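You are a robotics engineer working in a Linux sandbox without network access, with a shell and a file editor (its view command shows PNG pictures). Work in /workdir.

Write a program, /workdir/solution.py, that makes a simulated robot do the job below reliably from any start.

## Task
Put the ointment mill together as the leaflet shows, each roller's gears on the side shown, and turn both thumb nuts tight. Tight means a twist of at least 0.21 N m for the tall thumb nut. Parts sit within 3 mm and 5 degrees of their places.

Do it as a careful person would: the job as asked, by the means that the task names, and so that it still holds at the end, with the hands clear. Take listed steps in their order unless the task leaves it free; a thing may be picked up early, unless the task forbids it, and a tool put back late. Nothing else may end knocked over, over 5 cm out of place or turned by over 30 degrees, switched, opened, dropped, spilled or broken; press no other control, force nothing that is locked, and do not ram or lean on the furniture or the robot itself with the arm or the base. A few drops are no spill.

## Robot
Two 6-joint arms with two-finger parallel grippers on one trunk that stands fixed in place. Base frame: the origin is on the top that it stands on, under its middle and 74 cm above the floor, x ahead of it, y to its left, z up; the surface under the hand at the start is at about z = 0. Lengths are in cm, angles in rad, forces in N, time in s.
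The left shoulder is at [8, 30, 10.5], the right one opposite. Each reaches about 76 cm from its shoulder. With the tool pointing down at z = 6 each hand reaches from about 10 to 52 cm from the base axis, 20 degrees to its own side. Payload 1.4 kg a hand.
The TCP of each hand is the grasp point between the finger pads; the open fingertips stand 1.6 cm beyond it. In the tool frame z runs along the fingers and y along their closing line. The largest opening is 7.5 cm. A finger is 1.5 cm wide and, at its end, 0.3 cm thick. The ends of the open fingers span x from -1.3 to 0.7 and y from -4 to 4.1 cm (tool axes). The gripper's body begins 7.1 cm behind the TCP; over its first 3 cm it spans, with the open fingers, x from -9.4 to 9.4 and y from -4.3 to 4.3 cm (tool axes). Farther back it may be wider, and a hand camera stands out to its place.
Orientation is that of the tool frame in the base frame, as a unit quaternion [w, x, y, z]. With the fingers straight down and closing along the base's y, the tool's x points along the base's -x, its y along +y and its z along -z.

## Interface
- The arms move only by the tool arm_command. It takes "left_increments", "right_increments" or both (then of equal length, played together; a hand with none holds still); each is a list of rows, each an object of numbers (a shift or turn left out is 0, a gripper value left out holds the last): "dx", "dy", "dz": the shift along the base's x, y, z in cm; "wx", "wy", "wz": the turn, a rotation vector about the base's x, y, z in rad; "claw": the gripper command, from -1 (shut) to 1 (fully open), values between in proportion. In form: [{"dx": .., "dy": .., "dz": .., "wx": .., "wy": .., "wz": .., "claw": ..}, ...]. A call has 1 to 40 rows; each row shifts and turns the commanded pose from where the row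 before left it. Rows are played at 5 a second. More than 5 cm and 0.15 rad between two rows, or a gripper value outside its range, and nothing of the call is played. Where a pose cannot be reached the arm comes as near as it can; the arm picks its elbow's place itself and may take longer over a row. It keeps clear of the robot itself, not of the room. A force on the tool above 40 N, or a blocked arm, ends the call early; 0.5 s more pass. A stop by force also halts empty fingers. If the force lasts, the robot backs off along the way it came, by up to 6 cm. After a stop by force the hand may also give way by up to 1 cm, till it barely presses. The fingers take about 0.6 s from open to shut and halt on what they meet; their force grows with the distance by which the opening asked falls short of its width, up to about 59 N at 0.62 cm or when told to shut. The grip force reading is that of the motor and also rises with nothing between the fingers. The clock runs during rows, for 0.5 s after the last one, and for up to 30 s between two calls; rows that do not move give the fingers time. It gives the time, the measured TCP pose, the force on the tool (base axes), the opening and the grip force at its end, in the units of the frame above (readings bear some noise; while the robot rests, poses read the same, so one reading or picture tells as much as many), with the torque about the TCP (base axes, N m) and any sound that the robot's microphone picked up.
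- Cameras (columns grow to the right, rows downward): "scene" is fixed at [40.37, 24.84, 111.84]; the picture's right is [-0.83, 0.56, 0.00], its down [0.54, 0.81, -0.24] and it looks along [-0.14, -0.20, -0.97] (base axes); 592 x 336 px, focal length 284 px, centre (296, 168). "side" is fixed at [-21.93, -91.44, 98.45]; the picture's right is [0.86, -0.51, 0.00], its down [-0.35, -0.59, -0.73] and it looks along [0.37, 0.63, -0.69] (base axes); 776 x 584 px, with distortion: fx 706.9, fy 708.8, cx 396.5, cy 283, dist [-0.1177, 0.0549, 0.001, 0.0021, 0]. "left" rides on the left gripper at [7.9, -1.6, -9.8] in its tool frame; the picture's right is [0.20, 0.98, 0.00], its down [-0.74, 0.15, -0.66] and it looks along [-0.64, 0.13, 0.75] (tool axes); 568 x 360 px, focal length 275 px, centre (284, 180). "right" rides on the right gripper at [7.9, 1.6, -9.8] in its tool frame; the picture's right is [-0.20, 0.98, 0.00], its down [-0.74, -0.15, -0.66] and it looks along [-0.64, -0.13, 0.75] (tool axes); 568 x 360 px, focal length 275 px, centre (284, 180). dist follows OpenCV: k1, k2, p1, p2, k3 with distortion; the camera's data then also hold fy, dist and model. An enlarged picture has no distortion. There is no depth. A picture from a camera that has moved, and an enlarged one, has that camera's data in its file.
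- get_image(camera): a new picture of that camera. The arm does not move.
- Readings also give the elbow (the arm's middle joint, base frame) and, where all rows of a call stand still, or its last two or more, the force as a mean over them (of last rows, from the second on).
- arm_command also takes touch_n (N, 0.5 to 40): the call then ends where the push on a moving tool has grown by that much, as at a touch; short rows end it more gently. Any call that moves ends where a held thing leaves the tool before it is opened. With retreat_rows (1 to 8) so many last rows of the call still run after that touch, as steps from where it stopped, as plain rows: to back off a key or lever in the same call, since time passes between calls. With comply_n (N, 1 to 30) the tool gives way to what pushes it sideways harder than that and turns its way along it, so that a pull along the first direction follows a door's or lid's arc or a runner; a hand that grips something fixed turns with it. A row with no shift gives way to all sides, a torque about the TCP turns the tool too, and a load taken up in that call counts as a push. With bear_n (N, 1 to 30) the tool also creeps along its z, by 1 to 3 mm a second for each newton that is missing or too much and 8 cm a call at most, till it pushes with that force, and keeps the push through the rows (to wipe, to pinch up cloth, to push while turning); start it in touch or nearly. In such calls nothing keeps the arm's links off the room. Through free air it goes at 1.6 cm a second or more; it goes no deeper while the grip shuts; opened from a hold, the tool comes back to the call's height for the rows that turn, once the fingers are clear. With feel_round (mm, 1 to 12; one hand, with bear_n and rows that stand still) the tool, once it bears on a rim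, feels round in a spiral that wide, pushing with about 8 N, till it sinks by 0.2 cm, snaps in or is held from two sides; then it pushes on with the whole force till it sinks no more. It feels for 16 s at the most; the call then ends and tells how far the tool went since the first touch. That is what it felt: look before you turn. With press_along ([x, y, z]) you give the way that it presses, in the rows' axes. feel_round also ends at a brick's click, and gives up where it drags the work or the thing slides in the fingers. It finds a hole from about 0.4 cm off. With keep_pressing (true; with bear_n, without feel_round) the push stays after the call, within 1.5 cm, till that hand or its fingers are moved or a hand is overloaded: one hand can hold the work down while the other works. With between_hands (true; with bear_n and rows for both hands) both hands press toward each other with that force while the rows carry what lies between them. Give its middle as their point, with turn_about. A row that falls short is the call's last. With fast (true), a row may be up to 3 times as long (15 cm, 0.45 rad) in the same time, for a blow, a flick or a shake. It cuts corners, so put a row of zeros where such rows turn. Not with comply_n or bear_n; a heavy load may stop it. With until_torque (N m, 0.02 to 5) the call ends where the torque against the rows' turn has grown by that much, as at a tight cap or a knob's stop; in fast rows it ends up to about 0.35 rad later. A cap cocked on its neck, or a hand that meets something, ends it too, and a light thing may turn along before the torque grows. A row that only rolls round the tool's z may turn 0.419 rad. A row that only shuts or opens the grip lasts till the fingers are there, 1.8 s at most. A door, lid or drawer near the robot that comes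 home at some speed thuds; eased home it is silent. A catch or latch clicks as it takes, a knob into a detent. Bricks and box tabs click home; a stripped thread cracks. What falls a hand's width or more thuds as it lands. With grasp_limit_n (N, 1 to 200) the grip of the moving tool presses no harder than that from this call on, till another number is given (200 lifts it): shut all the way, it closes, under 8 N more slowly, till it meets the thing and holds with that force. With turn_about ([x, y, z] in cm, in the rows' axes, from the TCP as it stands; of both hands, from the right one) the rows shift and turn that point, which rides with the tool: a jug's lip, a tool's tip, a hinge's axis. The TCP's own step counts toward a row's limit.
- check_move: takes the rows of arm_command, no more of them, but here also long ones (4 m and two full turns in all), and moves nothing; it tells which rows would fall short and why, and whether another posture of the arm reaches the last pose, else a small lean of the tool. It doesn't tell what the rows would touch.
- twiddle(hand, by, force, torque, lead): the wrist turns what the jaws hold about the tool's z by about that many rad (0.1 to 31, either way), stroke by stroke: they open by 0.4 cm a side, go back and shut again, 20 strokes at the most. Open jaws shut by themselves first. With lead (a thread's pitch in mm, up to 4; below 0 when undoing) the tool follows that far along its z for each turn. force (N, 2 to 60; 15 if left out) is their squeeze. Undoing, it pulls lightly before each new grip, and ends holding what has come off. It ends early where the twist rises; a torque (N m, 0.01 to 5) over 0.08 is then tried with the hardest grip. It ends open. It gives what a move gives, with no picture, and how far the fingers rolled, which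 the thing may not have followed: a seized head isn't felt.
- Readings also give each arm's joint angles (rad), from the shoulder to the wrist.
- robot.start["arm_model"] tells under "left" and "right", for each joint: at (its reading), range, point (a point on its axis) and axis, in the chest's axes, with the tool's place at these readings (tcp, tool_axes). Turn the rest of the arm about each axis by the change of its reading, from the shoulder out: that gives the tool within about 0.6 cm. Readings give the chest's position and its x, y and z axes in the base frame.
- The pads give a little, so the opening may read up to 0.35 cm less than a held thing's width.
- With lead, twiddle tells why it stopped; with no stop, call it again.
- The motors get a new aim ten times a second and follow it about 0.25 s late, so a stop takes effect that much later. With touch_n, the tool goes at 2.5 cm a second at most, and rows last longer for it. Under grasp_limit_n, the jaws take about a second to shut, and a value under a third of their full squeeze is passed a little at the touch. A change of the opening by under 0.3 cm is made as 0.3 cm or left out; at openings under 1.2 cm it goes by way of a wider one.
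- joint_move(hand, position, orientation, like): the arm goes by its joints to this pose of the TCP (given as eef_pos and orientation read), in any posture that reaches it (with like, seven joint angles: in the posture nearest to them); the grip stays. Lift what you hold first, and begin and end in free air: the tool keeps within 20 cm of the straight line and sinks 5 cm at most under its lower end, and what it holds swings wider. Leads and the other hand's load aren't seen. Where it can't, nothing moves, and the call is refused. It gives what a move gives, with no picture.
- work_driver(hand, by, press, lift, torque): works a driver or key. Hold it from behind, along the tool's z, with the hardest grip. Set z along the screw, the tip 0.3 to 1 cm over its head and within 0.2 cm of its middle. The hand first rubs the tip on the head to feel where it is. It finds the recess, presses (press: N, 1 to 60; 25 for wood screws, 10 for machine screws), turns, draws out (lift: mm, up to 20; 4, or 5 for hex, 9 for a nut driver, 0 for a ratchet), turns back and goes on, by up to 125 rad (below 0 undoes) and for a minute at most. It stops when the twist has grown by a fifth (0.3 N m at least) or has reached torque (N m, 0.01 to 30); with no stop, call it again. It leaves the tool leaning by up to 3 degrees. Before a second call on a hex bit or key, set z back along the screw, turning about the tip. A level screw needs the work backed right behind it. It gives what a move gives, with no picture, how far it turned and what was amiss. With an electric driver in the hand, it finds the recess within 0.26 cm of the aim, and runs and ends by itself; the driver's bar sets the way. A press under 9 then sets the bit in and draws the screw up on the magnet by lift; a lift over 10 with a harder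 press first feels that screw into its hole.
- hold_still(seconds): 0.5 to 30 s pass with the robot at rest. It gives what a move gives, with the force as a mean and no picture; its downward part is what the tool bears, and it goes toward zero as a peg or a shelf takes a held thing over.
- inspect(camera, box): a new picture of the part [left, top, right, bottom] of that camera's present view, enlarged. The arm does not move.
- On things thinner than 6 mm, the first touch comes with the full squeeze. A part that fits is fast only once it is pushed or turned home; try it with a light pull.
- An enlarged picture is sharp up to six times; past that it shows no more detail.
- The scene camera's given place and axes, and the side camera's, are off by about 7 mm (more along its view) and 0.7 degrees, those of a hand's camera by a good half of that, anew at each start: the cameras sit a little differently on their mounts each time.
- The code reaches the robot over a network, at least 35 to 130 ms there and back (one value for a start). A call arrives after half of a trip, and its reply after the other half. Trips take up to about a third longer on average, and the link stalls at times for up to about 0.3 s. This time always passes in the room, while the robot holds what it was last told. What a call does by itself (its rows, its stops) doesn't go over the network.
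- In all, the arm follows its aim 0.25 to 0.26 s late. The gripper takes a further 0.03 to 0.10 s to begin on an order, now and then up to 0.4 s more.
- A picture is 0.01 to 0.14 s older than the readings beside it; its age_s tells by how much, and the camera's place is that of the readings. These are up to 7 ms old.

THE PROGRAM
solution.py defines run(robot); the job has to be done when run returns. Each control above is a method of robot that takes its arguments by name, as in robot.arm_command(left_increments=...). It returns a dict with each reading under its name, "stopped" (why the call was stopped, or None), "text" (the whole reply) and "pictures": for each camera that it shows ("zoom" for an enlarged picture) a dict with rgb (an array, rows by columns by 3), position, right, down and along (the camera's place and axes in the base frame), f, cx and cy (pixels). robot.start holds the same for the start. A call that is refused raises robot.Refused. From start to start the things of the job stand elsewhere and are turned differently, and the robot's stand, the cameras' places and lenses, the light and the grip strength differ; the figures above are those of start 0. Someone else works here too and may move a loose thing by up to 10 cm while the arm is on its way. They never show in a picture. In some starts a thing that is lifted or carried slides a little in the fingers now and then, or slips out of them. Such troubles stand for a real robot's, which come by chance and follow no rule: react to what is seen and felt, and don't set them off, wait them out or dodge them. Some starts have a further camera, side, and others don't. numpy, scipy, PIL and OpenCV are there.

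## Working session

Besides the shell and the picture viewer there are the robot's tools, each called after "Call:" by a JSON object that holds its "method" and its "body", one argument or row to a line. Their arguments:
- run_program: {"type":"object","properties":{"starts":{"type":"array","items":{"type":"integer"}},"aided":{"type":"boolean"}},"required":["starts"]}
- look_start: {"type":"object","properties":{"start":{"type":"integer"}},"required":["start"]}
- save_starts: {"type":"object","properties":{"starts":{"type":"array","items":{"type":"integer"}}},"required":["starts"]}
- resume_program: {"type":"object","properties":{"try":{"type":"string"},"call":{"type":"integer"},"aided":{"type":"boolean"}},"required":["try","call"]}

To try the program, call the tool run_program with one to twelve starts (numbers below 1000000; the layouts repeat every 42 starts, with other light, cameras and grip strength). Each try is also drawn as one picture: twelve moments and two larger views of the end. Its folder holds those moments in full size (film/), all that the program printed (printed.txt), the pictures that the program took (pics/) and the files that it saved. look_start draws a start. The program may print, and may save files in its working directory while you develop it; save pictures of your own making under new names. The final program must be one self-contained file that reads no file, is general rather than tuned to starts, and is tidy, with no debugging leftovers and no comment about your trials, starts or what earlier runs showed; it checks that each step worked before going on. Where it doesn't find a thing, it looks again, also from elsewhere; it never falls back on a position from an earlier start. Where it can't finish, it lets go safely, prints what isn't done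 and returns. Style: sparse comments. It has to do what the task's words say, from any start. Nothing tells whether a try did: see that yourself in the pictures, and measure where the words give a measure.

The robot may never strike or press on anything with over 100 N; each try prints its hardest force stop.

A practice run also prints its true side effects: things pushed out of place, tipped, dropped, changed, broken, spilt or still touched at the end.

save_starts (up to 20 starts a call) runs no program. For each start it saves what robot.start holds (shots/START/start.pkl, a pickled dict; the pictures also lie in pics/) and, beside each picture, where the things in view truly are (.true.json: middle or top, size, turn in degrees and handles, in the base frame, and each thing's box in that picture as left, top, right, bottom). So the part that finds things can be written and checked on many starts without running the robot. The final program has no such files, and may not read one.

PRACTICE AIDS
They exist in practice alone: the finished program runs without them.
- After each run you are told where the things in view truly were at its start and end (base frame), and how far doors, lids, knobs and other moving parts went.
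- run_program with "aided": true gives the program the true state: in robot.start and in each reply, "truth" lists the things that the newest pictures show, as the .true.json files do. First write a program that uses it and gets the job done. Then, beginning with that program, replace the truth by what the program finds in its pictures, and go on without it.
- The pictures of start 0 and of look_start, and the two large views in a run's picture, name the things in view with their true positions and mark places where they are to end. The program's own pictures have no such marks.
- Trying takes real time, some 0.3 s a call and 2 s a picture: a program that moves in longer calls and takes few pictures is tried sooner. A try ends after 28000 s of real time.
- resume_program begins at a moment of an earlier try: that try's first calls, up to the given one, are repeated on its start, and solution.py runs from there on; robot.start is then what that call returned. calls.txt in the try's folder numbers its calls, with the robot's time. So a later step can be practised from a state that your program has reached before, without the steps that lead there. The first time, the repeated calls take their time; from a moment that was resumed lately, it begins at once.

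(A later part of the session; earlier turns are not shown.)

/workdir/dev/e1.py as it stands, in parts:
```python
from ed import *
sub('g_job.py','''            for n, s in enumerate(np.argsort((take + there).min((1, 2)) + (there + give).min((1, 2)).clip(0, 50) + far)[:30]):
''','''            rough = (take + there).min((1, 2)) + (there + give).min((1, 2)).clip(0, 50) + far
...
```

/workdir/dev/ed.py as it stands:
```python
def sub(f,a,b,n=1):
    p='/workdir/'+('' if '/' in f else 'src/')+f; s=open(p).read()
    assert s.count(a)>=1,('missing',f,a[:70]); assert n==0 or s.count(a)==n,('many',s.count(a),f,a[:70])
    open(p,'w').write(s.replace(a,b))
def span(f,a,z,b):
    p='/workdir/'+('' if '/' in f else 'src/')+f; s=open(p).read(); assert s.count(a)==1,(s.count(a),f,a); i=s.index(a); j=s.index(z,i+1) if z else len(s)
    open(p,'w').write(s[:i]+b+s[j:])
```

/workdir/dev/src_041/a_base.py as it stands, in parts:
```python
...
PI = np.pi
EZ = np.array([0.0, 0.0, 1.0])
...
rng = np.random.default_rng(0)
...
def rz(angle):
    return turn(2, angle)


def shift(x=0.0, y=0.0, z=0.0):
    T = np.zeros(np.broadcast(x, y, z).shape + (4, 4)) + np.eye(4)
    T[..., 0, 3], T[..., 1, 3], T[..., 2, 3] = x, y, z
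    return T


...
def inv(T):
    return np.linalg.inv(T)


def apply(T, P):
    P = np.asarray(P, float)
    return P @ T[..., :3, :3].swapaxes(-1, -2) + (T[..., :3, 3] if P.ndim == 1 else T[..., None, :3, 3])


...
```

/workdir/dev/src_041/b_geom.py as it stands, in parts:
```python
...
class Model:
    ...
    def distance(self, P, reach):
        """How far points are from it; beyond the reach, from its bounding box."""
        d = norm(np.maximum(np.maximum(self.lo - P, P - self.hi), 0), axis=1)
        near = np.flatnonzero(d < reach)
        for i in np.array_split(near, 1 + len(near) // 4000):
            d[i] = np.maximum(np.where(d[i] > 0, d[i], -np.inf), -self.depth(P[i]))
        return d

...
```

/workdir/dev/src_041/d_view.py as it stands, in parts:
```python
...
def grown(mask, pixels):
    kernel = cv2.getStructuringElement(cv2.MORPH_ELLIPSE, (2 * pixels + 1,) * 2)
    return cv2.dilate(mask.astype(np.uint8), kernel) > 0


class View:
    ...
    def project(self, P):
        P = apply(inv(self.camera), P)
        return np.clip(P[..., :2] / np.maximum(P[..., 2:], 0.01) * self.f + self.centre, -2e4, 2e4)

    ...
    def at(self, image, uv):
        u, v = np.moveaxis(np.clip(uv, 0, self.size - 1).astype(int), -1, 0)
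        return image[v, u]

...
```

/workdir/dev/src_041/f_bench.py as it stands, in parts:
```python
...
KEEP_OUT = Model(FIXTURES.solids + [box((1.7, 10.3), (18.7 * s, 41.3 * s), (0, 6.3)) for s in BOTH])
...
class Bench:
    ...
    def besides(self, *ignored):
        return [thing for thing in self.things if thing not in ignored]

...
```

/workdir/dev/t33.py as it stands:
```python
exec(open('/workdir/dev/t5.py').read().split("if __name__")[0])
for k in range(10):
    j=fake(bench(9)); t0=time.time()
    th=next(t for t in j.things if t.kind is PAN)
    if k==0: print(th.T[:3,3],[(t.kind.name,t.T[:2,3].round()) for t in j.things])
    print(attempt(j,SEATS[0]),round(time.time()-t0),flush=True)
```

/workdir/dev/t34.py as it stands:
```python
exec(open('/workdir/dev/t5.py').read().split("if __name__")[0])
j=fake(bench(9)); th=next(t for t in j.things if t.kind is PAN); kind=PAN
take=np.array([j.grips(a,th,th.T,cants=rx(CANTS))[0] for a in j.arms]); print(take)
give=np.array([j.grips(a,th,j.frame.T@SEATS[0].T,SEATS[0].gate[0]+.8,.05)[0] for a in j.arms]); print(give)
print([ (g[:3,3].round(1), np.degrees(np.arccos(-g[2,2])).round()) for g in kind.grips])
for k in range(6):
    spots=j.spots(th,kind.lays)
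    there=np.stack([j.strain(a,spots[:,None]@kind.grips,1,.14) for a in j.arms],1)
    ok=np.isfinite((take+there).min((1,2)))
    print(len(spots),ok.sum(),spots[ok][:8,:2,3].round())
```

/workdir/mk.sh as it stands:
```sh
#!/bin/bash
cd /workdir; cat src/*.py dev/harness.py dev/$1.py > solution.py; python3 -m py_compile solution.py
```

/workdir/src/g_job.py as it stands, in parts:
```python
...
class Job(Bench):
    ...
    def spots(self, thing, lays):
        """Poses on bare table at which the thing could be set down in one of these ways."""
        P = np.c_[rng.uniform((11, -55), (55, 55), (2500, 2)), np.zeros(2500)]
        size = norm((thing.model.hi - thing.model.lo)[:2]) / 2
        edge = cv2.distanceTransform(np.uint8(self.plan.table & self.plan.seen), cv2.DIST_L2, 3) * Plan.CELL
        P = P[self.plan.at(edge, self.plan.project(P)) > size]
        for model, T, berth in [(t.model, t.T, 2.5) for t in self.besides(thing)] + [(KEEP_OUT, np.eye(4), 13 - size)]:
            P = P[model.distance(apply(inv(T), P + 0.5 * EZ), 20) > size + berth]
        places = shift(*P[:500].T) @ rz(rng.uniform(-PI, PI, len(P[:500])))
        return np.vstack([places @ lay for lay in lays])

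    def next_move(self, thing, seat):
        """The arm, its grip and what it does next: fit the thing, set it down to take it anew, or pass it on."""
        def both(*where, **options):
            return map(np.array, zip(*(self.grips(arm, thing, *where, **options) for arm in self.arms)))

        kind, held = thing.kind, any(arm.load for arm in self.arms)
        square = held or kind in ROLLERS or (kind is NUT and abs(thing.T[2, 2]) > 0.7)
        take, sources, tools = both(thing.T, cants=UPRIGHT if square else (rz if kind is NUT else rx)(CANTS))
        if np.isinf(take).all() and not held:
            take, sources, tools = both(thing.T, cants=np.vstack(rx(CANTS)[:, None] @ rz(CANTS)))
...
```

```bash
cd /workdir/dev; cat > /tmp/ed2.py <<'E'
import sys; sys.path.insert(0,'/workdir/dev')
from ed import span
span('g_job.py','''        P = np.c_[rng.uniform((11, -55), (55, 55), (2500, 2)), np.zeros(2500)]''','''
    def next_move''','''        corners = np.vstack([apply(lay, thing.model.corners) for lay in lays])
        footprint = list(itertools.product(*np.linspace(corners.min(0), corners.max(0), 4).T[:2], [0.5]))
        places = shift(*rng.uniform((11, -56), (55, 56), (5000, 2)).T) @ rz(rng.uniform(-PI, PI, 5000))
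        places = places[KEEP_OUT.distance(apply(places, EZ), 20) > 13]
        unsafe = grown(~(self.plan.table & self.plan.seen), 10)
        places = places[~self.plan.at(unsafe, self.plan.project(apply(places, footprint))).any(1)]
        for other in self.besides(thing):
            P = apply(inv(other.T) @ places, footprint)
            places = places[other.model.distance(P.reshape(-1, 3), 4).reshape(P.shape[:2]).min(1) > 3]
        return np.vstack([places[:500] @ lay for lay in lays])
''')
E
python /tmp/ed2.py; grep -n "def grown" -A4 ../src/*.py; OMP_NUM_THREADS=1 python t34.py | tail -n +9 | grep -v "^ \[" ; OMP_NUM_THREADS=1 python t33.py | tail -10
```

```text
../src/d_view.py:11:def grown(mask, pixels):
../src/d_view.py-12-    kernel = cv2.getStructuringElement(cv2.MORPH_ELLIPSE, (2 * pixels + 1,) * 2)
../src/d_view.py-13-    return cv2.dilate(mask.astype(np.uint8), kernel) > 0
../src/d_view.py-14-
../src/d_view.py-15-
   inf  inf  inf  inf  inf  inf 2.16  inf  inf  inf  inf  inf  inf  inf  inf  inf  inf  inf  inf  inf  inf  inf  inf  inf  inf  inf]
   inf  inf  inf  inf  inf  inf  inf  inf  inf  inf  inf  inf  inf  inf  inf 1.91  inf  inf  inf  inf  inf  inf  inf  inf  inf  inf  inf  inf  inf  inf 2.22  inf  inf  inf  inf
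   inf  inf  inf  inf  inf  inf  inf  inf  inf  inf  inf  inf  inf  inf  inf  inf  inf  inf  inf  inf  inf  inf  inf  inf  inf  inf]]
[(array([-5.9, -3.4,  1.8]), np.float64(50.0)), (array([-5.9, -3.2,  2. ]), np.float64(40.0)), (array([-5.9, -3.1,  2.1]), np.float64(30.0)), (array([-5.9, -2.9,  2.1]), np.float64(20.0)), (array([-5.9, -2.8,  2.2]), np.float64(10.0)), (array([-5.9, -2.6,  2.2]), np.float64(0.0)), (array([-5.9, -2.4,  2.2]), np.float64(10.0)), (array([-5.9, -2.3,  2.1]), np.float64(20.0)), (array([-5.9, -1.8,  1.8]), np.float64(50.0)), (array([-5.9, -2. ,  2. ]), np.float64(40.0)), (array([-5.9, -2.1,  2.1]), np.float64(30.0)), (array([-5.9, -2.3,  2.1]), np.float64(20.0)), (array([-5.9, -2.4,  2.2]), np.float64(10.0)), (array([-5.9, -2.6,  2.2]), np.float64(0.0)), (array([-5.9, -2.8,  2.2]), np.float64(10.0)), (array([-5.9, -2.9,  2.1]), np.float64(20.0)), (array([-5.9, -2.1,  1.8]), np.float64(50.0)), (array([-5.9, -1.9,  2. ]), np.float64(40.0)), (array([-5.9, -1.8,  2.1]), np.float64(30.0)), (array([-5.9, -1.6,  2.1]), np.float64(20.0)), (array([-5.9, -1.5,  2.2]), np.float64(10.0)), (array([-5.9, -1.3,  2.2]), np.float64(0.0)), (array([-5.9, -1.1,  2.2]), np.float64(10.0)), (array([-5.9, -1. ,  2.1]), np.float64(20.0)), (array([-5.9, -0.5,  1.8]), np.float64(50.0)), (array([-5.9, -0.7,  2. ]), np.float64(40.0)), (array([-5.9, -0.8,  2.1]), np.float64(30.0)), (array([-5.9, -1. ,  2.1]), np.float64(20.0)), (array([-5.9, -1.1,  2.2]), np.float64(10.0)), (array([-5.9, -1.3,  2.2]), np.float64(0.0)), (array([-5.9, -1.5,  2.2]), np.float64(10.0)), (array([-5.9, -1.6,  2.1]), np.float64(20.0)), (array([-5.9, -0.8,  1.8]), np.float64(50.0)), (array([-5.9, -0.6,  2. ]), np.float64(40.0)), (array([-5.9, -0.5,  2.1]), np.float64(30.0)), (array([-5.9, -0.3,  2.1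]), np.float64(20.0)), (array([-5.9, -0.2,  2.2]), np.float64(10.0)), (array([-5.9, -0. ,  2.2]), np.float64(0.0)), (array([-5.9,  0.2,  2.2]), np.float64(10.0)), (array([-5.9,  0.3,  2.1]), np.float64(20.0)), (array([-5.9,  0.8,  1.8]), np.float64(50.0)), (array([-5.9,  0.6,  2. ]), np.float64(40.0)), (array([-5.9,  0.5,  2.1]), np.float64(30.0)), (array([-5.9,  0.3,  2.1]), np.float64(20.0)), (array([-5.9,  0.2,  2.2]), np.float64(10.0)), (array([-5.9,  0. ,  2.2]), np.float64(0.0)), (array([-5.9, -0.2,  2.2]), np.float64(10.0)), (array([-5.9, -0.3,  2.1]), np.float64(20.0)), (array([-5.9,  0.5,  1.8]), np.float64(50.0)), (array([-5.9,  0.7,  2. ]), np.float64(40.0)), (array([-5.9,  0.8,  2.1]), np.float64(30.0)), (array([-5.9,  1. ,  2.1]), np.float64(20.0)), (array([-5.9,  1.1,  2.2]), np.float64(10.0)), (array([-5.9,  1.3,  2.2]), np.float64(0.0)), (array([-5.9,  1.5,  2.2]), np.float64(10.0)), (array([-5.9,  1.6,  2.1]), np.float64(20.0)), (array([-5.9,  2.1,  1.8]), np.float64(50.0)), (array([-5.9,  1.9,  2. ]), np.float64(40.0)), (array([-5.9,  1.8,  2.1]), np.float64(30.0)), (array([-5.9,  1.6,  2.1]), np.float64(20.0)), (array([-5.9,  1.5,  2.2]), np.float64(10.0)), (array([-5.9,  1.3,  2.2]), np.float64(0.0)), (array([-5.9,  1.1,  2.2]), np.float64(10.0)), (array([-5.9,  1. ,  2.1]), np.float64(20.0)), (array([-5.9,  1.8,  1.8]), np.float64(50.0)), (array([-5.9,  2. ,  2. ]), np.float64(40.0)), (array([-5.9,  2.1,  2.1]), np.float64(30.0)), (array([-5.9,  2.3,  2.1]), np.float64(20.0)), (array([-5.9,  2.4,  2.2]), np.float64(10.0)), (array([-5.9,  2.6,  2.2]), np.float64(0.0)), (array([-5.9,  2.8,  2.2]), np.float64(10.0)), (array([-5.9,  2.9,  2.1]), np.float64(20.0)), (array([-5.9,  3.4,  1.8]), np.float64(50.0)), (array([-5.9,  3.2,  2. ]), np.float64(40.0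)), (array([-5.9,  3.1,  2.1]), np.float64(30.0)), (array([-5.9,  2.9,  2.1]), np.float64(20.0)), (array([-5.9,  2.8,  2.2]), np.float64(10.0)), (array([-5.9,  2.6,  2.2]), np.float64(0.0)), (array([-5.9,  2.4,  2.2]), np.float64(10.0)), (array([-5.9,  2.3,  2.1]), np.float64(20.0)), (array([-0.8,  5.1,  1.8]), np.float64(50.0)), (array([-0.6,  5.1,  2. ]), np.float64(40.0)), (array([-0.5,  5.1,  2.1]), np.float64(30.0)), (array([-0.3,  5.1,  2.1]), np.float64(20.0)), (array([-0.2,  5.1,  2.2]), np.float64(10.0)), (array([-0. ,  5.1,  2.2]), np.float64(0.0)), (array([0.2, 5.1, 2.2]), np.float64(10.0)), (array([0.3, 5.1, 2.1]), np.float64(20.0)), (array([0.8, 5.1, 1.8]), np.float64(50.0)), (array([0.6, 5.1, 2. ]), np.float64(40.0)), (array([0.5, 5.1, 2.1]), np.float64(30.0)), (array([0.3, 5.1, 2.1]), np.float64(20.0)), (array([0.2, 5.1, 2.2]), np.float64(10.0)), (array([0. , 5.1, 2.2]), np.float64(0.0)), (array([-0.2,  5.1,  2.2]), np.float64(10.0)), (array([-0.3,  5.1,  2.1]), np.float64(20.0))]
347 31 [[ 14. -54.]
356 33 [[ 34. -30.]
369 29 [[ 33. -26.]
388 48 [[ 34. -25.]
348 39 [[ 42. -55.]
350 28 [[ 41. -56.]
r10r20 5
r0r10 5
r0r10 5
r0r10 5
r0r10 7
r0r10 6
r0r20 5
r0r10 5
r0r10 5
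r0r10 5
```

```bash
cd /workdir/dev; (OMP_NUM_THREADS=1 python t5.py $(seq 0 20) > /tmp/o1.txt 2>&1 &) ; OMP_NUM_THREADS=1 timeout 570 python t5.py $(seq 21 41) > /tmp/o2.txt 2>&1; sleep 5; wc -l /tmp/o1.txt /tmp/o2.txt; grep -E "FAIL|X|Y|Error" /tmp/o1.txt /tmp/o2.txt; cat /tmp/o1.txt /tmp/o2.txt | cut -c1-150; cat x2.py
```

```text
  21 /tmp/o1.txt
  21 /tmp/o2.txt
  42 total
0 [30.  5.] 13s pan:r20 red:l21 yel:l55 gre:l45 bar:/r40 bar:r20 hop:r0l20 nut:l20 nut:l30 chu:r30
1 [30. 15.] 13s pan:r30 red:l21 yel:l48 gre:l45 bar:l10 bar:r40 hop:l20 nut:l20 nut:r40 chu:r20l30
2 [30. 15.] 11s pan:r30 red:l21 yel:l48 gre:l45 bar:l40 bar:r40 hop:l50 nut:l20 nut:l20 chu:r20l30
3 [30.  5.] 10s pan:r20 red:l21 yel:l55 gre:l45 bar://l50 bar:r30 hop:r30 nut:l20 nut:l30 chu:r30
4 [30.  5.] 13s pan:r10 red:l21 yel:l54 gre:l45 bar:r0l20 bar:r20 hop:r30 nut:l20 nut:l30 chu:r30
5 [30.  5.] 12s pan:r20 red:l21 yel:l55 gre:l45 bar:r10l30 bar:r20 hop:r30 nut:l20 nut:l30 chu:r30
6 [30. -5.] 11s pan:r20 red:l25 yel:l55 gre:l45 bar:r40 bar:r20 hop:/r20 nut:l20 nut:r30 chu:r10r10
7 [30.  5.] 14s pan:r20 red:l21 yel:l55 gre:l45 bar:r10l20 bar:r20 hop:r30 nut:l20 nut:l20 chu:r30
8 [30. 10.] 17s pan:r0r20 red:l21 yel:l55 gre:l45 bar:r30l20 bar:r30 hop:r30 nut:l30 nut:l20 chu:r30
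9 [30. -5.] 15s pan:r0r10 red:l25 yel:l55 gre:l58 bar:r20 bar:/r20 hop:r20 nut:l20 nut:l30 chu:r10r10
10 [30. 15.] 13s pan:r30 red:l21 yel:l48 gre:l45 bar:l50 bar:r10l20 hop:l10 nut:l20 nut:l0l20 chu:l10r10
11 [ 30. -15.] 10s pan:/r10 red:l33 yel:l55 gre:l46 bar:r20 bar:r30 hop:r10 nut:l40 nut:r10 chu:r30
12 [30.  5.] 12s pan:r10 red:l21 yel:l55 gre:l45 bar://r40 bar:/r20 hop:r30 nut:l20 nut:l20 chu:r20l30
13 [25. 10.] 14s pan:r20 red:l18 yel:l54 gre:l46 bar:r20l30 bar:r20 hop:l20 nut:l20 nut:l20 chu:l0
14 [30.  5.] 13s pan:r10 red:l21 yel:l55 gre:l45 bar:r40 bar://r20 hop:r30 nut:r40 nut:l30 chu:/r10r10
15 [ 30. -15.] 14s pan:r0r10 red:r21 yel:l55 gre:r45 bar:r10 bar:r30r10 hop:r10 nut:l30 nut:l50 chu:r10r30
16 [30. 15.] 13s pan:r20 red:l21 yel:l48 gre:l45 bar:r20l20 bar:r40 hop:l20 nut:l20 nut:l20 chu:r30
17 [ 30. -15.] 9s pan:/r20 red:l33 yel:l55 gre:l46 bar:r20 bar:r10 hop:r10 nut:r20 nut:r20 chu:r20
18 [30.  5.] 10s pan:r20 red:l21 yel:l55 gre:l45 bar:r40 bar:l50 hop:r30 nut:l20 nut:l30 chu:r30
19 [30. -5.] 13s pan:r20 red:l21 yel:l55 gre:r45 bar:r20 bar:r0r20 hop://r20 nut:l20 nut:l30 chu:r30r10
20 [30. 10.] 14s pan:r20 red:l21 yel:l55 gre:l45 bar:r10l20 bar:r30 hop:r30 nut:l30 nut:l20 chu:r30l30
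21 [30. 15.] 19s pan:r0l10 red:l21 yel:l48 gre:l45 bar:r0l10 bar:r40 hop:r40 nut:l20 nut:l30 chu:r10
22 [30.  5.] 13s pan:l20 red:l21 yel:l55 gre:l45 bar:r10l20 bar:r10r20 hop:r30 nut:l20 nut:l30 chu:r30
23 [30. -5.] 10s pan:r10 red:l25 yel:l55 gre:l45 bar:r20 bar:r20 hop:r20 nut:l20 nut:l30 chu:r10r10
24 [30. 15.] 12s pan:l20 red:l21 yel:l48 gre:l45 bar:r0l20 bar:l40 hop:r40 nut:l10 nut:l30 chu:r10l30
25 [30. 15.] 9s pan:l20 red:l21 yel:l48 gre:l45 bar://l10 bar:/r20 hop:/r40 nut:l20 nut:l30 chu:r30
26 [ 30. -15.] 10s pan:r10 red:l33 yel:l55 gre:l46 bar:r0r20 bar:r30 hop:r10 nut:l30 nut:r50 chu:r20
27 [30. 15.] 12s pan:l20 red:l21 yel:l48 gre:l45 bar:r30l10 bar:/r20 hop:r40 nut:l10 nut:l20 chu:l30
28 [30. -5.] 11s pan:r10 red:l25 yel:l55 gre:l45 bar:r30 bar:r10 hop:r20 nut:l20 nut:l30 chu:r20
29 [ 30. -15.] 16s pan:r0r10 red:r21 yel:l55 gre:r45 bar:r0r20 bar:r20 hop:r10 nut:l30 nut:l50 chu:r20
30 [30. 15.] 20s pan:r0l10 red:l21 yel:l48 gre:l45 bar:r0l20 bar:r40 hop:l40 nut:l20 nut:l20 chu:l20r20
31 [30. 15.] 16s pan:r20 red:l21 yel:l48 gre:l45 bar:r0l20 bar:r10l20 hop:r40 nut:l20 nut:l20 chu:/r10l30
32 [30.  5.] 9s pan:l20 red:l21 yel:l55 gre:l45 bar:r40 bar:r20 hop:r30 nut:l20 nut:l20 chu://r10
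33 [25. 15.] 11s pan:l20 red:l21 yel:l48 gre:l45 bar:l10 bar:r30l20 hop:r30 nut:l40 nut:l20 chu:l30
34 [30. 15.] 11s pan:l10 red:l21 yel:l48 gre:l45 bar:l40 bar:r40 hop:r40 nut:l20 nut:l20 chu:r10
35 [30. 15.] 11s pan:l20 red:l21 yel:l48 gre:l45 bar:r0l20 bar:r40 hop://l10 nut:l20 nut:l20 chu://l30
36 [25. 10.] 12s pan:r20r20 red:l21 yel:l54 gre:l46 bar:l20 bar:r20 hop:r30 nut:l20 nut:l20 chu:r30
37 [30. 15.] 14s pan:l20 red:l21 yel:l48 gre:l45 bar:r10l10 bar:/r10l20 hop:l50 nut:l20 nut:l20 chu:l30
38 [30. 15.] 11s pan:l20 red:l21 yel:l48 gre:l45 bar:r0l20 bar:r50 hop:r40 nut:l20 nut:l20 chu:l10r10
39 [30. 15.] 9s pan:l20 red:l21 yel:l48 gre:l45 bar:l30 bar:r40 hop:/l50 nut:l20 nut:l20 chu:r30l30
40 [30. 15.] 12s pan:r30 red:l21 yel:l48 gre:l45 bar:r30l20 bar:l10 hop:r40 nut:l30 nut:l20 chu:l30
41 [30. -5.] 16s pan:r0r10 red:l25 yel:l55 gre:l45 bar:r20 bar:r40r10 hop:r20 nut:l20 nut:l30 chu:r10
def main(robot,b):
    if b is None:
        b=Job(robot); b.done=CFG.get('first',0); b.persist(b.prepare)
    for seat in SEATS[b.done:]:
        b.tried.clear(); b.placed.clear(); b.arms[0].rest(); checkpoint(b,b.done)
        b.persist(b.install,seat)
        b.done+=1
    for arm in b.arms: b.stand(arm)
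    log('DONE')
```

```bash
cd /workdir; ./mk.sh x2
```

```text
(no output)
```

Call:
{"method": "run_program", "body": {
  "starts": [347,345,355,356,357,358,359,360,361,362,363,364],
  "aided": true
}}

```text
start 347: the program ran to its end; ended at 1500 s after 842 calls; force stops 0; side effects: none; picture: runs/042_start347/film.png
truly, at the start (base frame, cm): drip pan middle [20.2, -35.4, 0.9], turned -21.0 degrees; outlet chute middle [42.6, -37.9, 3.3], turned -83.0 degrees; feed hopper middle [12.3, -51.9, 1.9], turned -29.0 degrees; bearing bar middle [36.4, -64.3, 1.8], turned -53.0 degrees; bearing bar middle [57.0, -56.1, 1.8], turned -128.0 degrees; red geared roller middle [36.3, 15.7, 3.9], turned 7.0 degrees; yellow geared roller middle [34.4, 23.0, 3.9], turned 7.0 degrees; green geared roller middle [36.3, 8.1, 3.9], turned 7.0 degrees; tall thumb nut middle [58.6, 5.3, 1.5], turned -118.0 degrees; tall thumb nut middle [11.9, 2.6, 1.5], turned -2.0 degrees; roller draining rack middle [35.1, 18.0, 2.3], turned 7.0 degrees; ointment mill frame middle [30.4, -15.0, 7.2], turned -90.0 degrees; leaflet middle [62.9, -21.3, 13.3], turned -95.0 degrees; cream base tub middle [69.9, 45.0, 7.0], turned -78.0 degrees
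truly, at the end (base frame, cm): drip pan middle [32.6, -15.1, 3.9], turned 90.0 degrees; outlet chute middle [23.5, -15.0, 6.3], turned -90.0 degrees; feed hopper middle [35.0, -14.9, 12.6], turned -90.0 degrees; bearing bar middle [32.9, -8.7, 10.9], turned -90.0 degrees; bearing bar middle [32.8, -21.2, 10.9], turned -90.0 degrees; red geared roller middle [37.1, -15.8, 8.5], turned -90.0 degrees; yellow geared roller middle [32.9, -14.9, 8.5], turned -90.0 degrees; green geared roller middle [28.7, -14.9, 8.5], turned -90.0 degrees; tall thumb nut middle [35.0, -8.7, 14.6], turned -168.0 degrees; tall thumb nut middle [35.0, -21.2, 14.6], turned 162.0 degrees

start 345: the program ran to its end; ended at 1890 s after 1055 calls; force stops 0; side effects: none; picture: runs/042_start345/film.png
truly, at the start (base frame, cm): drip pan middle [34.4, -23.0, 0.9], turned -7.0 degrees; outlet chute middle [46.4, -30.1, 3.3], turned 98.0 degrees; feed hopper middle [28.7, -47.5, 1.9], turned 75.0 degrees; bearing bar middle [21.4, -33.9, 1.8], turned -6.0 degrees; bearing bar middle [52.5, -46.1, 1.8], turned 164.0 degrees; red geared roller middle [38.5, 16.0, 3.9], turned -7.0 degrees; yellow geared roller middle [38.5, 23.6, 3.9], turned -7.0 degrees; green geared roller middle [36.6, 8.7, 3.9], turned -7.0 degrees; tall thumb nut middle [25.3, 47.6, 1.5], turned -85.0 degrees; tall thumb nut middle [52.9, 19.7, 1.5], turned 122.0 degrees; roller draining rack middle [37.9, 18.5, 2.3], turned -7.0 degrees; ointment mill frame middle [30.4, -5.0, 7.2], turned -90.0 degrees; leaflet middle [63.8, -10.1, 13.3], turned -87.0 degrees; cream base tub middle [69.9, 55.0, 7.0], turned -78.0 degrees
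truly, at the end (base frame, cm): drip pan middle [32.6, -5.1, 3.9], turned -90.0 degrees; outlet chute middle [23.5, -5.0, 6.3], turned -90.0 degrees; feed hopper middle [35.1, -4.9, 12.6], turned -90.0 degrees; bearing bar middle [32.9, -11.2, 10.9], turned -90.0 degrees; bearing bar middle [32.9, 1.3, 10.9], turned -90.0 degrees; red geared roller middle [37.0, -5.8, 8.5], turned -90.0 degrees; yellow geared roller middle [32.9, -4.9, 8.5], turned -90.0 degrees; green geared roller middle [28.7, -5.1, 8.5], turned -90.0 degrees; tall thumb nut middle [35.0, 1.2, 14.6], turned 175.0 degrees; tall thumb nut middle [35.0, -11.3, 14.6], turned 63.0 degrees

start 355: the program ran to its end; ended at 1729 s after 966 calls; force stops 0; side effects: none; picture: runs/042_start355/film.png
truly, at the start (base frame, cm): drip pan middle [40.7, -25.1, 0.9], turned -151.0 degrees; outlet chute middle [55.3, -47.4, 3.3], turned 104.0 degrees; feed hopper middle [21.5, -37.9, 1.9], turned 175.0 degrees; bearing bar middle [16.9, -52.2, 1.8], turned 24.0 degrees; bearing bar middle [42.0, -45.9, 1.8], turned 14.0 degrees; red geared roller middle [30.9, 19.4, 3.9], turned -14.0 degrees; yellow geared roller middle [31.8, 26.9, 3.9], turned -14.0 degrees; green geared roller middle [28.2, 12.3, 3.9], turned -14.0 degrees; tall thumb nut middle [46.0, 15.0, 1.5], turned -53.0 degrees; tall thumb nut middle [41.8, 42.5, 1.5], turned -67.0 degrees; roller draining rack middle [30.6, 22.0, 2.3], turned -14.0 degrees; ointment mill frame middle [30.4, -5.0, 7.2], turned -90.0 degrees; cream base tub middle [69.9, 55.0, 7.0], turned -78.0 degrees; leaflet middle [61.1, -9.3, 13.3], turned -88.0 degrees
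truly, at the end (base frame, cm): drip pan middle [32.6, -5.1, 3.9], turned -89.0 degrees; outlet chute middle [23.5, -5.1, 6.3], turned -90.0 degrees; feed hopper middle [35.0, -5.0, 12.6], turned -90.0 degrees; bearing bar middle [32.9, -11.2, 10.9], turned -90.0 degrees; bearing bar middle [32.8, 1.2, 10.9], turned -90.0 degrees; red geared roller middle [37.0, -5.9, 8.5], turned -90.0 degrees; yellow geared roller middle [32.9, -5.0, 8.5], turned -90.0 degrees; green geared roller middle [28.8, -5.0, 8.5], turned -90.0 degrees; tall thumb nut middle [35.0, 1.2, 14.6], turned -97.0 degrees; tall thumb nut middle [35.0, -11.3, 14.6], turned 173.0 degrees

start 356: the program ran to its end; ended at 1707 s after 995 calls; force stops 0; side effects: none; picture: runs/042_start356/film.png
truly, at the start (base frame, cm): drip pan middle [37.5, -12.6, 0.9], turned 175.0 degrees; outlet chute middle [59.9, -19.3, 3.3], turned 104.0 degrees; feed hopper middle [18.1, -11.1, 1.9], turned -175.0 degrees; bearing bar middle [29.4, -36.2, 1.8], turned 144.0 degrees; bearing bar middle [40.3, -31.6, 1.8], turned -173.0 degrees; red geared roller middle [25.5, 39.0, 3.9], turned -1.0 degrees; yellow geared roller middle [24.7, 46.5, 3.9], turned -1.0 degrees; green geared roller middle [24.5, 31.5, 3.9], turned -1.0 degrees; tall thumb nut middle [27.9, 23.0, 1.5], turned 2.0 degrees; tall thumb nut middle [40.5, 27.6, 1.5], turned 10.0 degrees; leaflet middle [58.2, 17.9, 13.3], turned -98.0 degrees; roller draining rack middle [24.6, 41.5, 2.3], turned -1.0 degrees; ointment mill frame middle [30.4, 10.0, 7.2], turned -90.0 degrees; batch label box middle [69.9, -48.0, 2.5], turned -102.0 degrees
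truly, at the end (base frame, cm): drip pan middle [32.8, 9.9, 3.9], turned -91.0 degrees; outlet chute middle [23.6, 9.9, 6.3], turned -90.0 degrees; feed hopper middle [34.9, 10.1, 12.6], turned -90.0 degrees; bearing bar middle [32.9, 3.8, 10.9], turned -90.0 degrees; bearing bar middle [32.9, 16.3, 10.9], turned -91.0 degrees; red geared roller middle [37.1, 9.0, 8.5], turned -90.0 degrees; yellow geared roller middle [32.9, 10.1, 8.5], turned -90.0 degrees; green geared roller middle [28.6, 10.0, 8.5], turned -90.0 degrees; tall thumb nut middle [35.0, 16.2, 14.6], turned -108.0 degrees; tall thumb nut middle [35.0, 3.7, 14.6], turned -70.0 degrees; roller draining rack middle [24.6, 41.5, 2.3], turned -1.0 degrees

start 357: the program ran to its end; ended at 1691 s after 947 calls; force stops 0; side effects: none; picture: runs/042_start357/film.png
truly, at the start (base frame, cm): drip pan middle [14.4, -6.1, 0.9], turned -100.0 degrees; outlet chute middle [37.2, -9.2, 3.3], turned 154.0 degrees; feed hopper middle [22.9, -30.9, 1.9], turned -62.0 degrees; bearing bar middle [35.6, -23.0, 1.8], turned 20.0 degrees; bearing bar middle [54.7, -18.2, 1.8], turned -37.0 degrees; red geared roller middle [39.1, 40.7, 3.9], turned 13.0 degrees; yellow geared roller middle [36.6, 47.8, 3.9], turned 13.0 degrees; green geared roller middle [39.9, 33.2, 3.9], turned 13.0 degrees; tall thumb nut middle [36.9, 63.9, 1.5], turned -168.0 degrees; tall thumb nut middle [52.1, 57.7, 1.5], turned 146.0 degrees; roller draining rack middle [37.7, 42.9, 2.3], turned 13.0 degrees; ointment mill frame middle [30.4, 15.0, 7.2], turned -90.0 degrees; leaflet middle [64.8, 13.4, 13.3], turned -88.0 degrees; batch label box middle [69.9, -43.0, 2.5], turned -102.0 degrees
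truly, at the end (base frame, cm): drip pan middle [32.5, 14.9, 3.9], turned 90.0 degrees; outlet chute middle [23.6, 15.1, 6.3], turned -90.0 degrees; feed hopper middle [35.0, 15.0, 12.6], turned 90.0 degrees; bearing bar middle [32.9, 8.8, 10.9], turned -90.0 degrees; bearing bar middle [32.9, 21.2, 10.9], turned -90.0 degrees; red geared roller middle [37.1, 14.1, 8.5], turned -90.0 degrees; yellow geared roller middle [33.0, 15.0, 8.5], turned -90.0 degrees; green geared roller middle [28.7, 15.0, 8.5], turned -90.0 degrees; tall thumb nut middle [35.0, 8.7, 14.6], turned 48.0 degrees; tall thumb nut middle [35.0, 21.2, 14.6], turned 79.0 degrees

start 358: the program ran to its end; ended at 1717 s after 989 calls; force stops 0; side effects: none; picture: runs/042_start358/film.png
truly, at the start (base frame, cm): drip pan middle [25.1, -17.5, 0.9], turned 67.0 degrees; outlet chute middle [42.6, -15.0, 3.3], turned -87.0 degrees; feed hopper middle [27.1, -38.2, 1.9], turned -42.0 degrees; bearing bar middle [36.0, -11.6, 1.8], turned -172.0 degrees; bearing bar middle [47.7, -31.1, 1.8], turned 139.0 degrees; red geared roller middle [29.3, 32.1, 3.9], turned -3.0 degrees; yellow geared roller middle [28.9, 39.6, 3.9], turned -3.0 degrees; green geared roller middle [28.0, 24.7, 3.9], turned -3.0 degrees; tall thumb nut middle [25.6, 57.5, 1.5], turned 97.0 degrees; tall thumb nut middle [55.0, 38.1, 1.5], turned -112.0 degrees; roller draining rack middle [28.6, 34.6, 2.3], turned -3.0 degrees; ointment mill frame middle [30.4, 5.0, 7.2], turned -90.0 degrees; leaflet middle [62.3, -1.8, 13.3], turned -97.0 degrees; batch label box middle [69.9, -53.0, 2.5], turned -102.0 degrees
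truly, at the end (base frame, cm): drip pan middle [32.8, 5.1, 3.9], turned 90.0 degrees; outlet chute middle [23.6, 4.9, 6.3], turned -90.0 degrees; feed hopper middle [35.0, 4.9, 12.6], turned 89.0 degrees; bearing bar middle [32.9, 11.2, 10.9], turned -91.0 degrees; bearing bar middle [32.9, -1.2, 10.9], turned -90.0 degrees; red geared roller middle [37.1, 4.1, 8.5], turned -90.0 degrees; yellow geared roller middle [33.0, 5.1, 8.5], turned -90.0 degrees; green geared roller middle [28.6, 5.1, 8.5], turned -90.0 degrees; tall thumb nut middle [35.0, -1.3, 14.6], turned -53.0 degrees; tall thumb nut middle [35.0, 11.2, 14.6], turned -171.0 degrees

start 359: the program ran to its end; ended at 1858 s after 1060 calls; force stops 0; side effects: none; picture: runs/042_start359/film.png
truly, at the start (base frame, cm): drip pan middle [27.7, -27.5, 0.9], turned 138.0 degrees; outlet chute middle [50.8, -35.6, 3.3], turned 98.0 degrees; feed hopper middle [31.4, -54.6, 1.9], turned -136.0 degrees; bearing bar middle [43.4, -33.3, 1.8], turned 173.0 degrees; bearing bar middle [51.4, -51.1, 1.8], turned -142.0 degrees; red geared roller middle [36.7, 19.9, 3.9], turned -3.0 degrees; yellow geared roller middle [36.1, 27.4, 3.9], turned -3.0 degrees; green geared roller middle [35.5, 12.5, 3.9], turned -3.0 degrees; tall thumb nut middle [51.2, 42.5, 1.5], turned 77.0 degrees; tall thumb nut middle [49.1, 12.2, 1.5], turned 110.0 degrees; roller draining rack middle [35.9, 22.4, 2.3], turned -3.0 degrees; ointment mill frame middle [30.4, -5.0, 7.2], turned -90.0 degrees; leaflet middle [67.0, -7.8, 13.3], turned -90.0 degrees; cream base tub middle [69.9, 55.0, 7.0], turned -78.0 degrees
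truly, at the end (base frame, cm): drip pan middle [32.6, -5.1, 3.9], turned -89.0 degrees; outlet chute middle [23.6, -5.0, 6.3], turned -90.0 degrees; feed hopper middle [35.0, -4.9, 12.6], turned -90.0 degrees; bearing bar middle [32.9, -11.3, 10.9], turned -90.0 degrees; bearing bar middle [32.9, 1.3, 10.9], turned -90.0 degrees; red geared roller middle [37.1, -6.0, 8.5], turned -90.0 degrees; yellow geared roller middle [32.9, -5.0, 8.5], turned -90.0 degrees; green geared roller middle [28.7, -5.1, 8.5], turned -90.0 degrees; tall thumb nut middle [35.0, 1.2, 14.6], turned -39.0 degrees; tall thumb nut middle [35.0, -11.3, 14.6], turned 17.0 degrees

start 360: the program ran to its end; ended at 1710 s after 956 calls; force stops 0; side effects: none; picture: runs/042_start360/film.png
truly, at the start (base frame, cm): drip pan middle [26.1, -7.4, 0.9], turned -50.0 degrees; outlet chute middle [47.5, -2.7, 3.3], turned 49.0 degrees; feed hopper middle [48.3, -28.9, 1.9], turned 142.0 degrees; bearing bar middle [36.6, -21.9, 1.8], turned -2.0 degrees; bearing bar middle [30.9, -25.6, 1.8], turned -155.0 degrees; red geared roller middle [31.8, 39.5, 3.9], turned 32.0 degrees; yellow geared roller middle [27.0, 45.4, 3.9], turned 32.0 degrees; green geared roller middle [35.0, 32.7, 3.9], turned 32.0 degrees; tall thumb nut middle [46.6, 22.3, 1.5], turned 11.0 degrees; tall thumb nut middle [58.4, 52.0, 1.5], turned -14.0 degrees; roller draining rack middle [29.7, 41.1, 2.3], turned 32.0 degrees; batch label box middle [69.9, -43.0, 2.5], turned -102.0 degrees; ointment mill frame middle [30.4, 15.0, 7.2], turned -90.0 degrees
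truly, at the end (base frame, cm): drip pan middle [32.8, 14.9, 3.9], turned -90.0 degrees; outlet chute middle [23.5, 15.0, 6.3], turned -90.0 degrees; feed hopper middle [35.1, 15.1, 12.6], turned -90.0 degrees; bearing bar middle [32.9, 8.8, 10.9], turned -90.0 degrees; bearing bar middle [32.9, 21.3, 10.9], turned -90.0 degrees; red geared roller middle [37.0, 14.2, 8.5], turned -90.0 degrees; yellow geared roller middle [33.0, 15.1, 8.5], turned -90.0 degrees; green geared roller middle [28.7, 15.1, 8.5], turned -90.0 degrees; tall thumb nut middle [35.0, 21.2, 14.6], turned -11.0 degrees; tall thumb nut middle [35.0, 8.7, 14.6], turned -123.0 degrees; roller draining rack middle [29.7, 41.1, 2.3], turned 32.0 degrees

start 361: the program ran to its end; ended at 1573 s after 889 calls; force stops 0; side effects: none; picture: runs/042_start361/film.png
truly, at the start (base frame, cm): drip pan middle [17.1, -10.7, 0.9], turned -113.0 degrees; outlet chute middle [36.7, -12.7, 3.3], turned -62.0 degrees; feed hopper middle [24.7, -27.8, 1.9], turned -28.0 degrees; bearing bar middle [52.1, -0.2, 1.8], turned -20.0 degrees; bearing bar middle [44.0, -35.0, 1.8], turned 151.0 degrees; red geared roller middle [36.1, 45.3, 3.9], turned 21.0 degrees; yellow geared roller middle [32.6, 52.0, 3.9], turned 21.0 degrees; green geared roller middle [37.9, 38.0, 3.9], turned 21.0 degrees; tall thumb nut middle [54.8, 49.3, 1.5], turned 177.0 degrees; tall thumb nut middle [25.0, 27.6, 1.5], turned 180.0 degrees; roller draining rack middle [34.4, 47.3, 2.3], turned 21.0 degrees; batch label box middle [69.9, -43.0, 2.5], turned -102.0 degrees; ointment mill frame middle [30.4, 15.0, 7.2], turned -90.0 degrees
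truly, at the end (base frame, cm): drip pan middle [32.7, 15.1, 3.9], turned -90.0 degrees; outlet chute middle [23.5, 15.0, 6.3], turned -90.0 degrees; feed hopper middle [35.0, 15.1, 12.6], turned 90.0 degrees; bearing bar middle [32.9, 21.2, 10.9], turned -90.0 degrees; bearing bar middle [32.9, 8.7, 10.9], turned -90.0 degrees; red geared roller middle [37.1, 14.0, 8.5], turned -90.0 degrees; yellow geared roller middle [33.0, 15.0, 8.5], turned -90.0 degrees; green geared roller middle [28.7, 15.0, 8.5], turned -90.0 degrees; tall thumb nut middle [35.0, 21.3, 14.6], turned 113.0 degrees; tall thumb nut middle [35.0, 8.8, 14.6], turned -171.0 degrees

start 362: the program ran to its end; ended at 1643 s after 879 calls; force stops 0; side effects: none; picture: runs/042_start362/film.png
truly, at the start (base frame, cm): drip pan middle [35.6, -41.6, 0.9], turned -87.0 degrees; outlet chute middle [50.4, -22.6, 3.3], turned -98.0 degrees; feed hopper middle [16.4, -47.1, 1.9], turned -13.0 degrees; bearing bar middle [38.9, -62.1, 1.8], turned 8.0 degrees; bearing bar middle [58.9, -42.2, 1.8], turned -118.0 degrees; red geared roller middle [30.3, 7.3, 3.9], turned 7.0 degrees; yellow geared roller middle [28.6, 14.6, 3.9], turned 7.0 degrees; green geared roller middle [30.3, -0.3, 3.9], turned 7.0 degrees; tall thumb nut middle [42.4, 20.9, 1.5], turned 71.0 degrees; tall thumb nut middle [18.4, 26.6, 1.5], turned -143.0 degrees; ointment mill frame middle [30.4, -15.0, 7.2], turned -90.0 degrees; roller draining rack middle [29.1, 9.6, 2.3], turned 7.0 degrees; leaflet middle [66.3, -15.0, 13.3], turned -90.0 degrees; cream base tub middle [69.9, 45.0, 7.0], turned -78.0 degrees
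truly, at the end (base frame, cm): drip pan middle [32.8, -14.9, 3.9], turned 90.0 degrees; outlet chute middle [23.5, -14.9, 6.3], turned -90.0 degrees; feed hopper middle [35.0, -14.9, 12.6], turned -90.0 degrees; bearing bar middle [32.9, -21.2, 10.9], turned -90.0 degrees; bearing bar middle [32.9, -8.7, 10.9], turned -90.0 degrees; red geared roller middle [37.1, -15.8, 8.5], turned -90.0 degrees; yellow geared roller middle [32.9, -14.9, 8.5], turned -90.0 degrees; green geared roller middle [28.7, -15.1, 8.5], turned -90.0 degrees; tall thumb nut middle [35.0, -8.7, 14.6], turned -13.0 degrees; tall thumb nut middle [35.0, -21.2, 14.6], turned 64.0 degrees

start 363: the program ran to its end; ended at 1610 s after 921 calls; force stops 0; side effects: none; picture: runs/042_start363/film.png
truly, at the start (base frame, cm): drip pan middle [23.8, -3.1, 0.9], turned -64.0 degrees; outlet chute middle [47.0, -2.8, 3.3], turned -90.0 degrees; feed hopper middle [31.9, -19.3, 1.9], turned -143.0 degrees; bearing bar middle [59.6, -12.0, 1.8], turned 90.0 degrees; bearing bar middle [33.4, -32.7, 1.8], turned 65.0 degrees; red geared roller middle [27.4, 39.7, 3.9], turned -14.0 degrees; yellow geared roller middle [28.3, 47.2, 3.9], turned -14.0 degrees; green geared roller middle [24.8, 32.6, 3.9], turned -14.0 degrees; tall thumb nut middle [42.7, 27.1, 1.5], turned 138.0 degrees; tall thumb nut middle [45.3, 41.8, 1.5], turned 58.0 degrees; ointment mill frame middle [30.4, 15.0, 7.2], turned -90.0 degrees; roller draining rack middle [27.1, 42.2, 2.3], turned -14.0 degrees; leaflet middle [64.2, 21.0, 13.3], turned -86.0 degrees; batch label box middle [69.9, -43.0, 2.5], turned -102.0 degrees
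truly, at the end (base frame, cm): drip pan middle [32.6, 15.2, 3.9], turned -90.0 degrees; outlet chute middle [23.5, 15.0, 6.3], turned -90.0 degrees; feed hopper middle [35.0, 15.0, 12.6], turned -90.0 degrees; bearing bar middle [33.0, 8.7, 10.9], turned -90.0 degrees; bearing bar middle [33.0, 21.3, 10.9], turned -90.0 degrees; red geared roller middle [37.1, 14.2, 8.5], turned -90.0 degrees; yellow geared roller middle [32.9, 15.0, 8.5], turned -90.0 degrees; green geared roller middle [28.7, 15.0, 8.5], turned -90.0 degrees; tall thumb nut middle [35.0, 21.2, 14.6], turned 104.0 degrees; tall thumb nut middle [35.0, 8.7, 14.6], turned -20.0 degrees; roller draining rack middle [27.1, 42.2, 2.3], turned -14.0 degrees

start 364: the program ran to its end; ended at 1521 s after 882 calls; force stops 0; side effects: none; picture: runs/042_start364/film.png
truly, at the start (base frame, cm): drip pan middle [28.3, -21.8, 0.9], turned -85.0 degrees; outlet chute middle [46.9, -28.7, 3.3], turned -165.0 degrees; feed hopper middle [27.2, -35.6, 1.9], turned 4.0 degrees; bearing bar middle [61.0, -44.3, 1.8], turned -104.0 degrees; bearing bar middle [19.4, -47.2, 1.8], turned -17.0 degrees; red geared roller middle [43.8, 17.1, 3.9], turned -19.0 degrees; yellow geared roller middle [45.4, 24.5, 3.9], turned -19.0 degrees; green geared roller middle [40.5, 10.3, 3.9], turned -19.0 degrees; tall thumb nut middle [32.9, 40.3, 1.5], turned -26.0 degrees; tall thumb nut middle [28.0, 8.1, 1.5], turned 85.0 degrees; roller draining rack middle [43.8, 19.7, 2.3], turned -19.0 degrees; ointment mill frame middle [30.4, -5.0, 7.2], turned -90.0 degrees; leaflet middle [66.3, -5.0, 13.3], turned -90.0 degrees; cream base tub middle [69.9, 55.0, 7.0], turned -78.0 degrees
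truly, at the end (base frame, cm): drip pan middle [32.6, -5.0, 3.9], turned -89.0 degrees; outlet chute middle [23.5, -5.0, 6.3], turned -90.0 degrees; feed hopper middle [35.0, -4.9, 12.6], turned 90.0 degrees; bearing bar middle [32.9, 1.3, 10.9], turned -90.0 degrees; bearing bar middle [33.0, -11.2, 10.9], turned -90.0 degrees; red geared roller middle [37.2, -5.8, 8.5], turned -90.0 degrees; yellow geared roller middle [33.0, -5.0, 8.5], turned -90.0 degrees; green geared roller middle [28.7, -5.0, 8.5], turned -90.0 degrees; tall thumb nut middle [35.0, -11.2, 14.6], turned -149.0 degrees; tall thumb nut middle [35.0, 1.3, 14.6], turned 100.0 degrees
```

```bash
cd /workdir; cat src/*.py > solution.py; cp -r src dev/src_042; W=70 ./tr 42 | sed 's/[0-9]* STOPPED stopped in row [0-9]* ([a-z]* hand): the held thing left the to[^;]*;//g; s/the \(left\|right\) arm stopped: stopped in row [0-9]* ([a-z]* hand): the held t[^;]*/LEFT/g'
```

```text
345: 505 the green roller is not where it was seen;1330 the thumb nut is not where it was seen;
347: 
355: 666 LEFT;1635 LEFT;
356: 
357: 592 LEFT;
358: 
359: 1303 the thumb nut is not where it was seen;
360: 233 the drip pan is not where it was seen;
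361: 
362: 
363: 
364: 1430 STOPPED stopped in row 15 (right hand): the held thing left the t;1430 LEFT;
```

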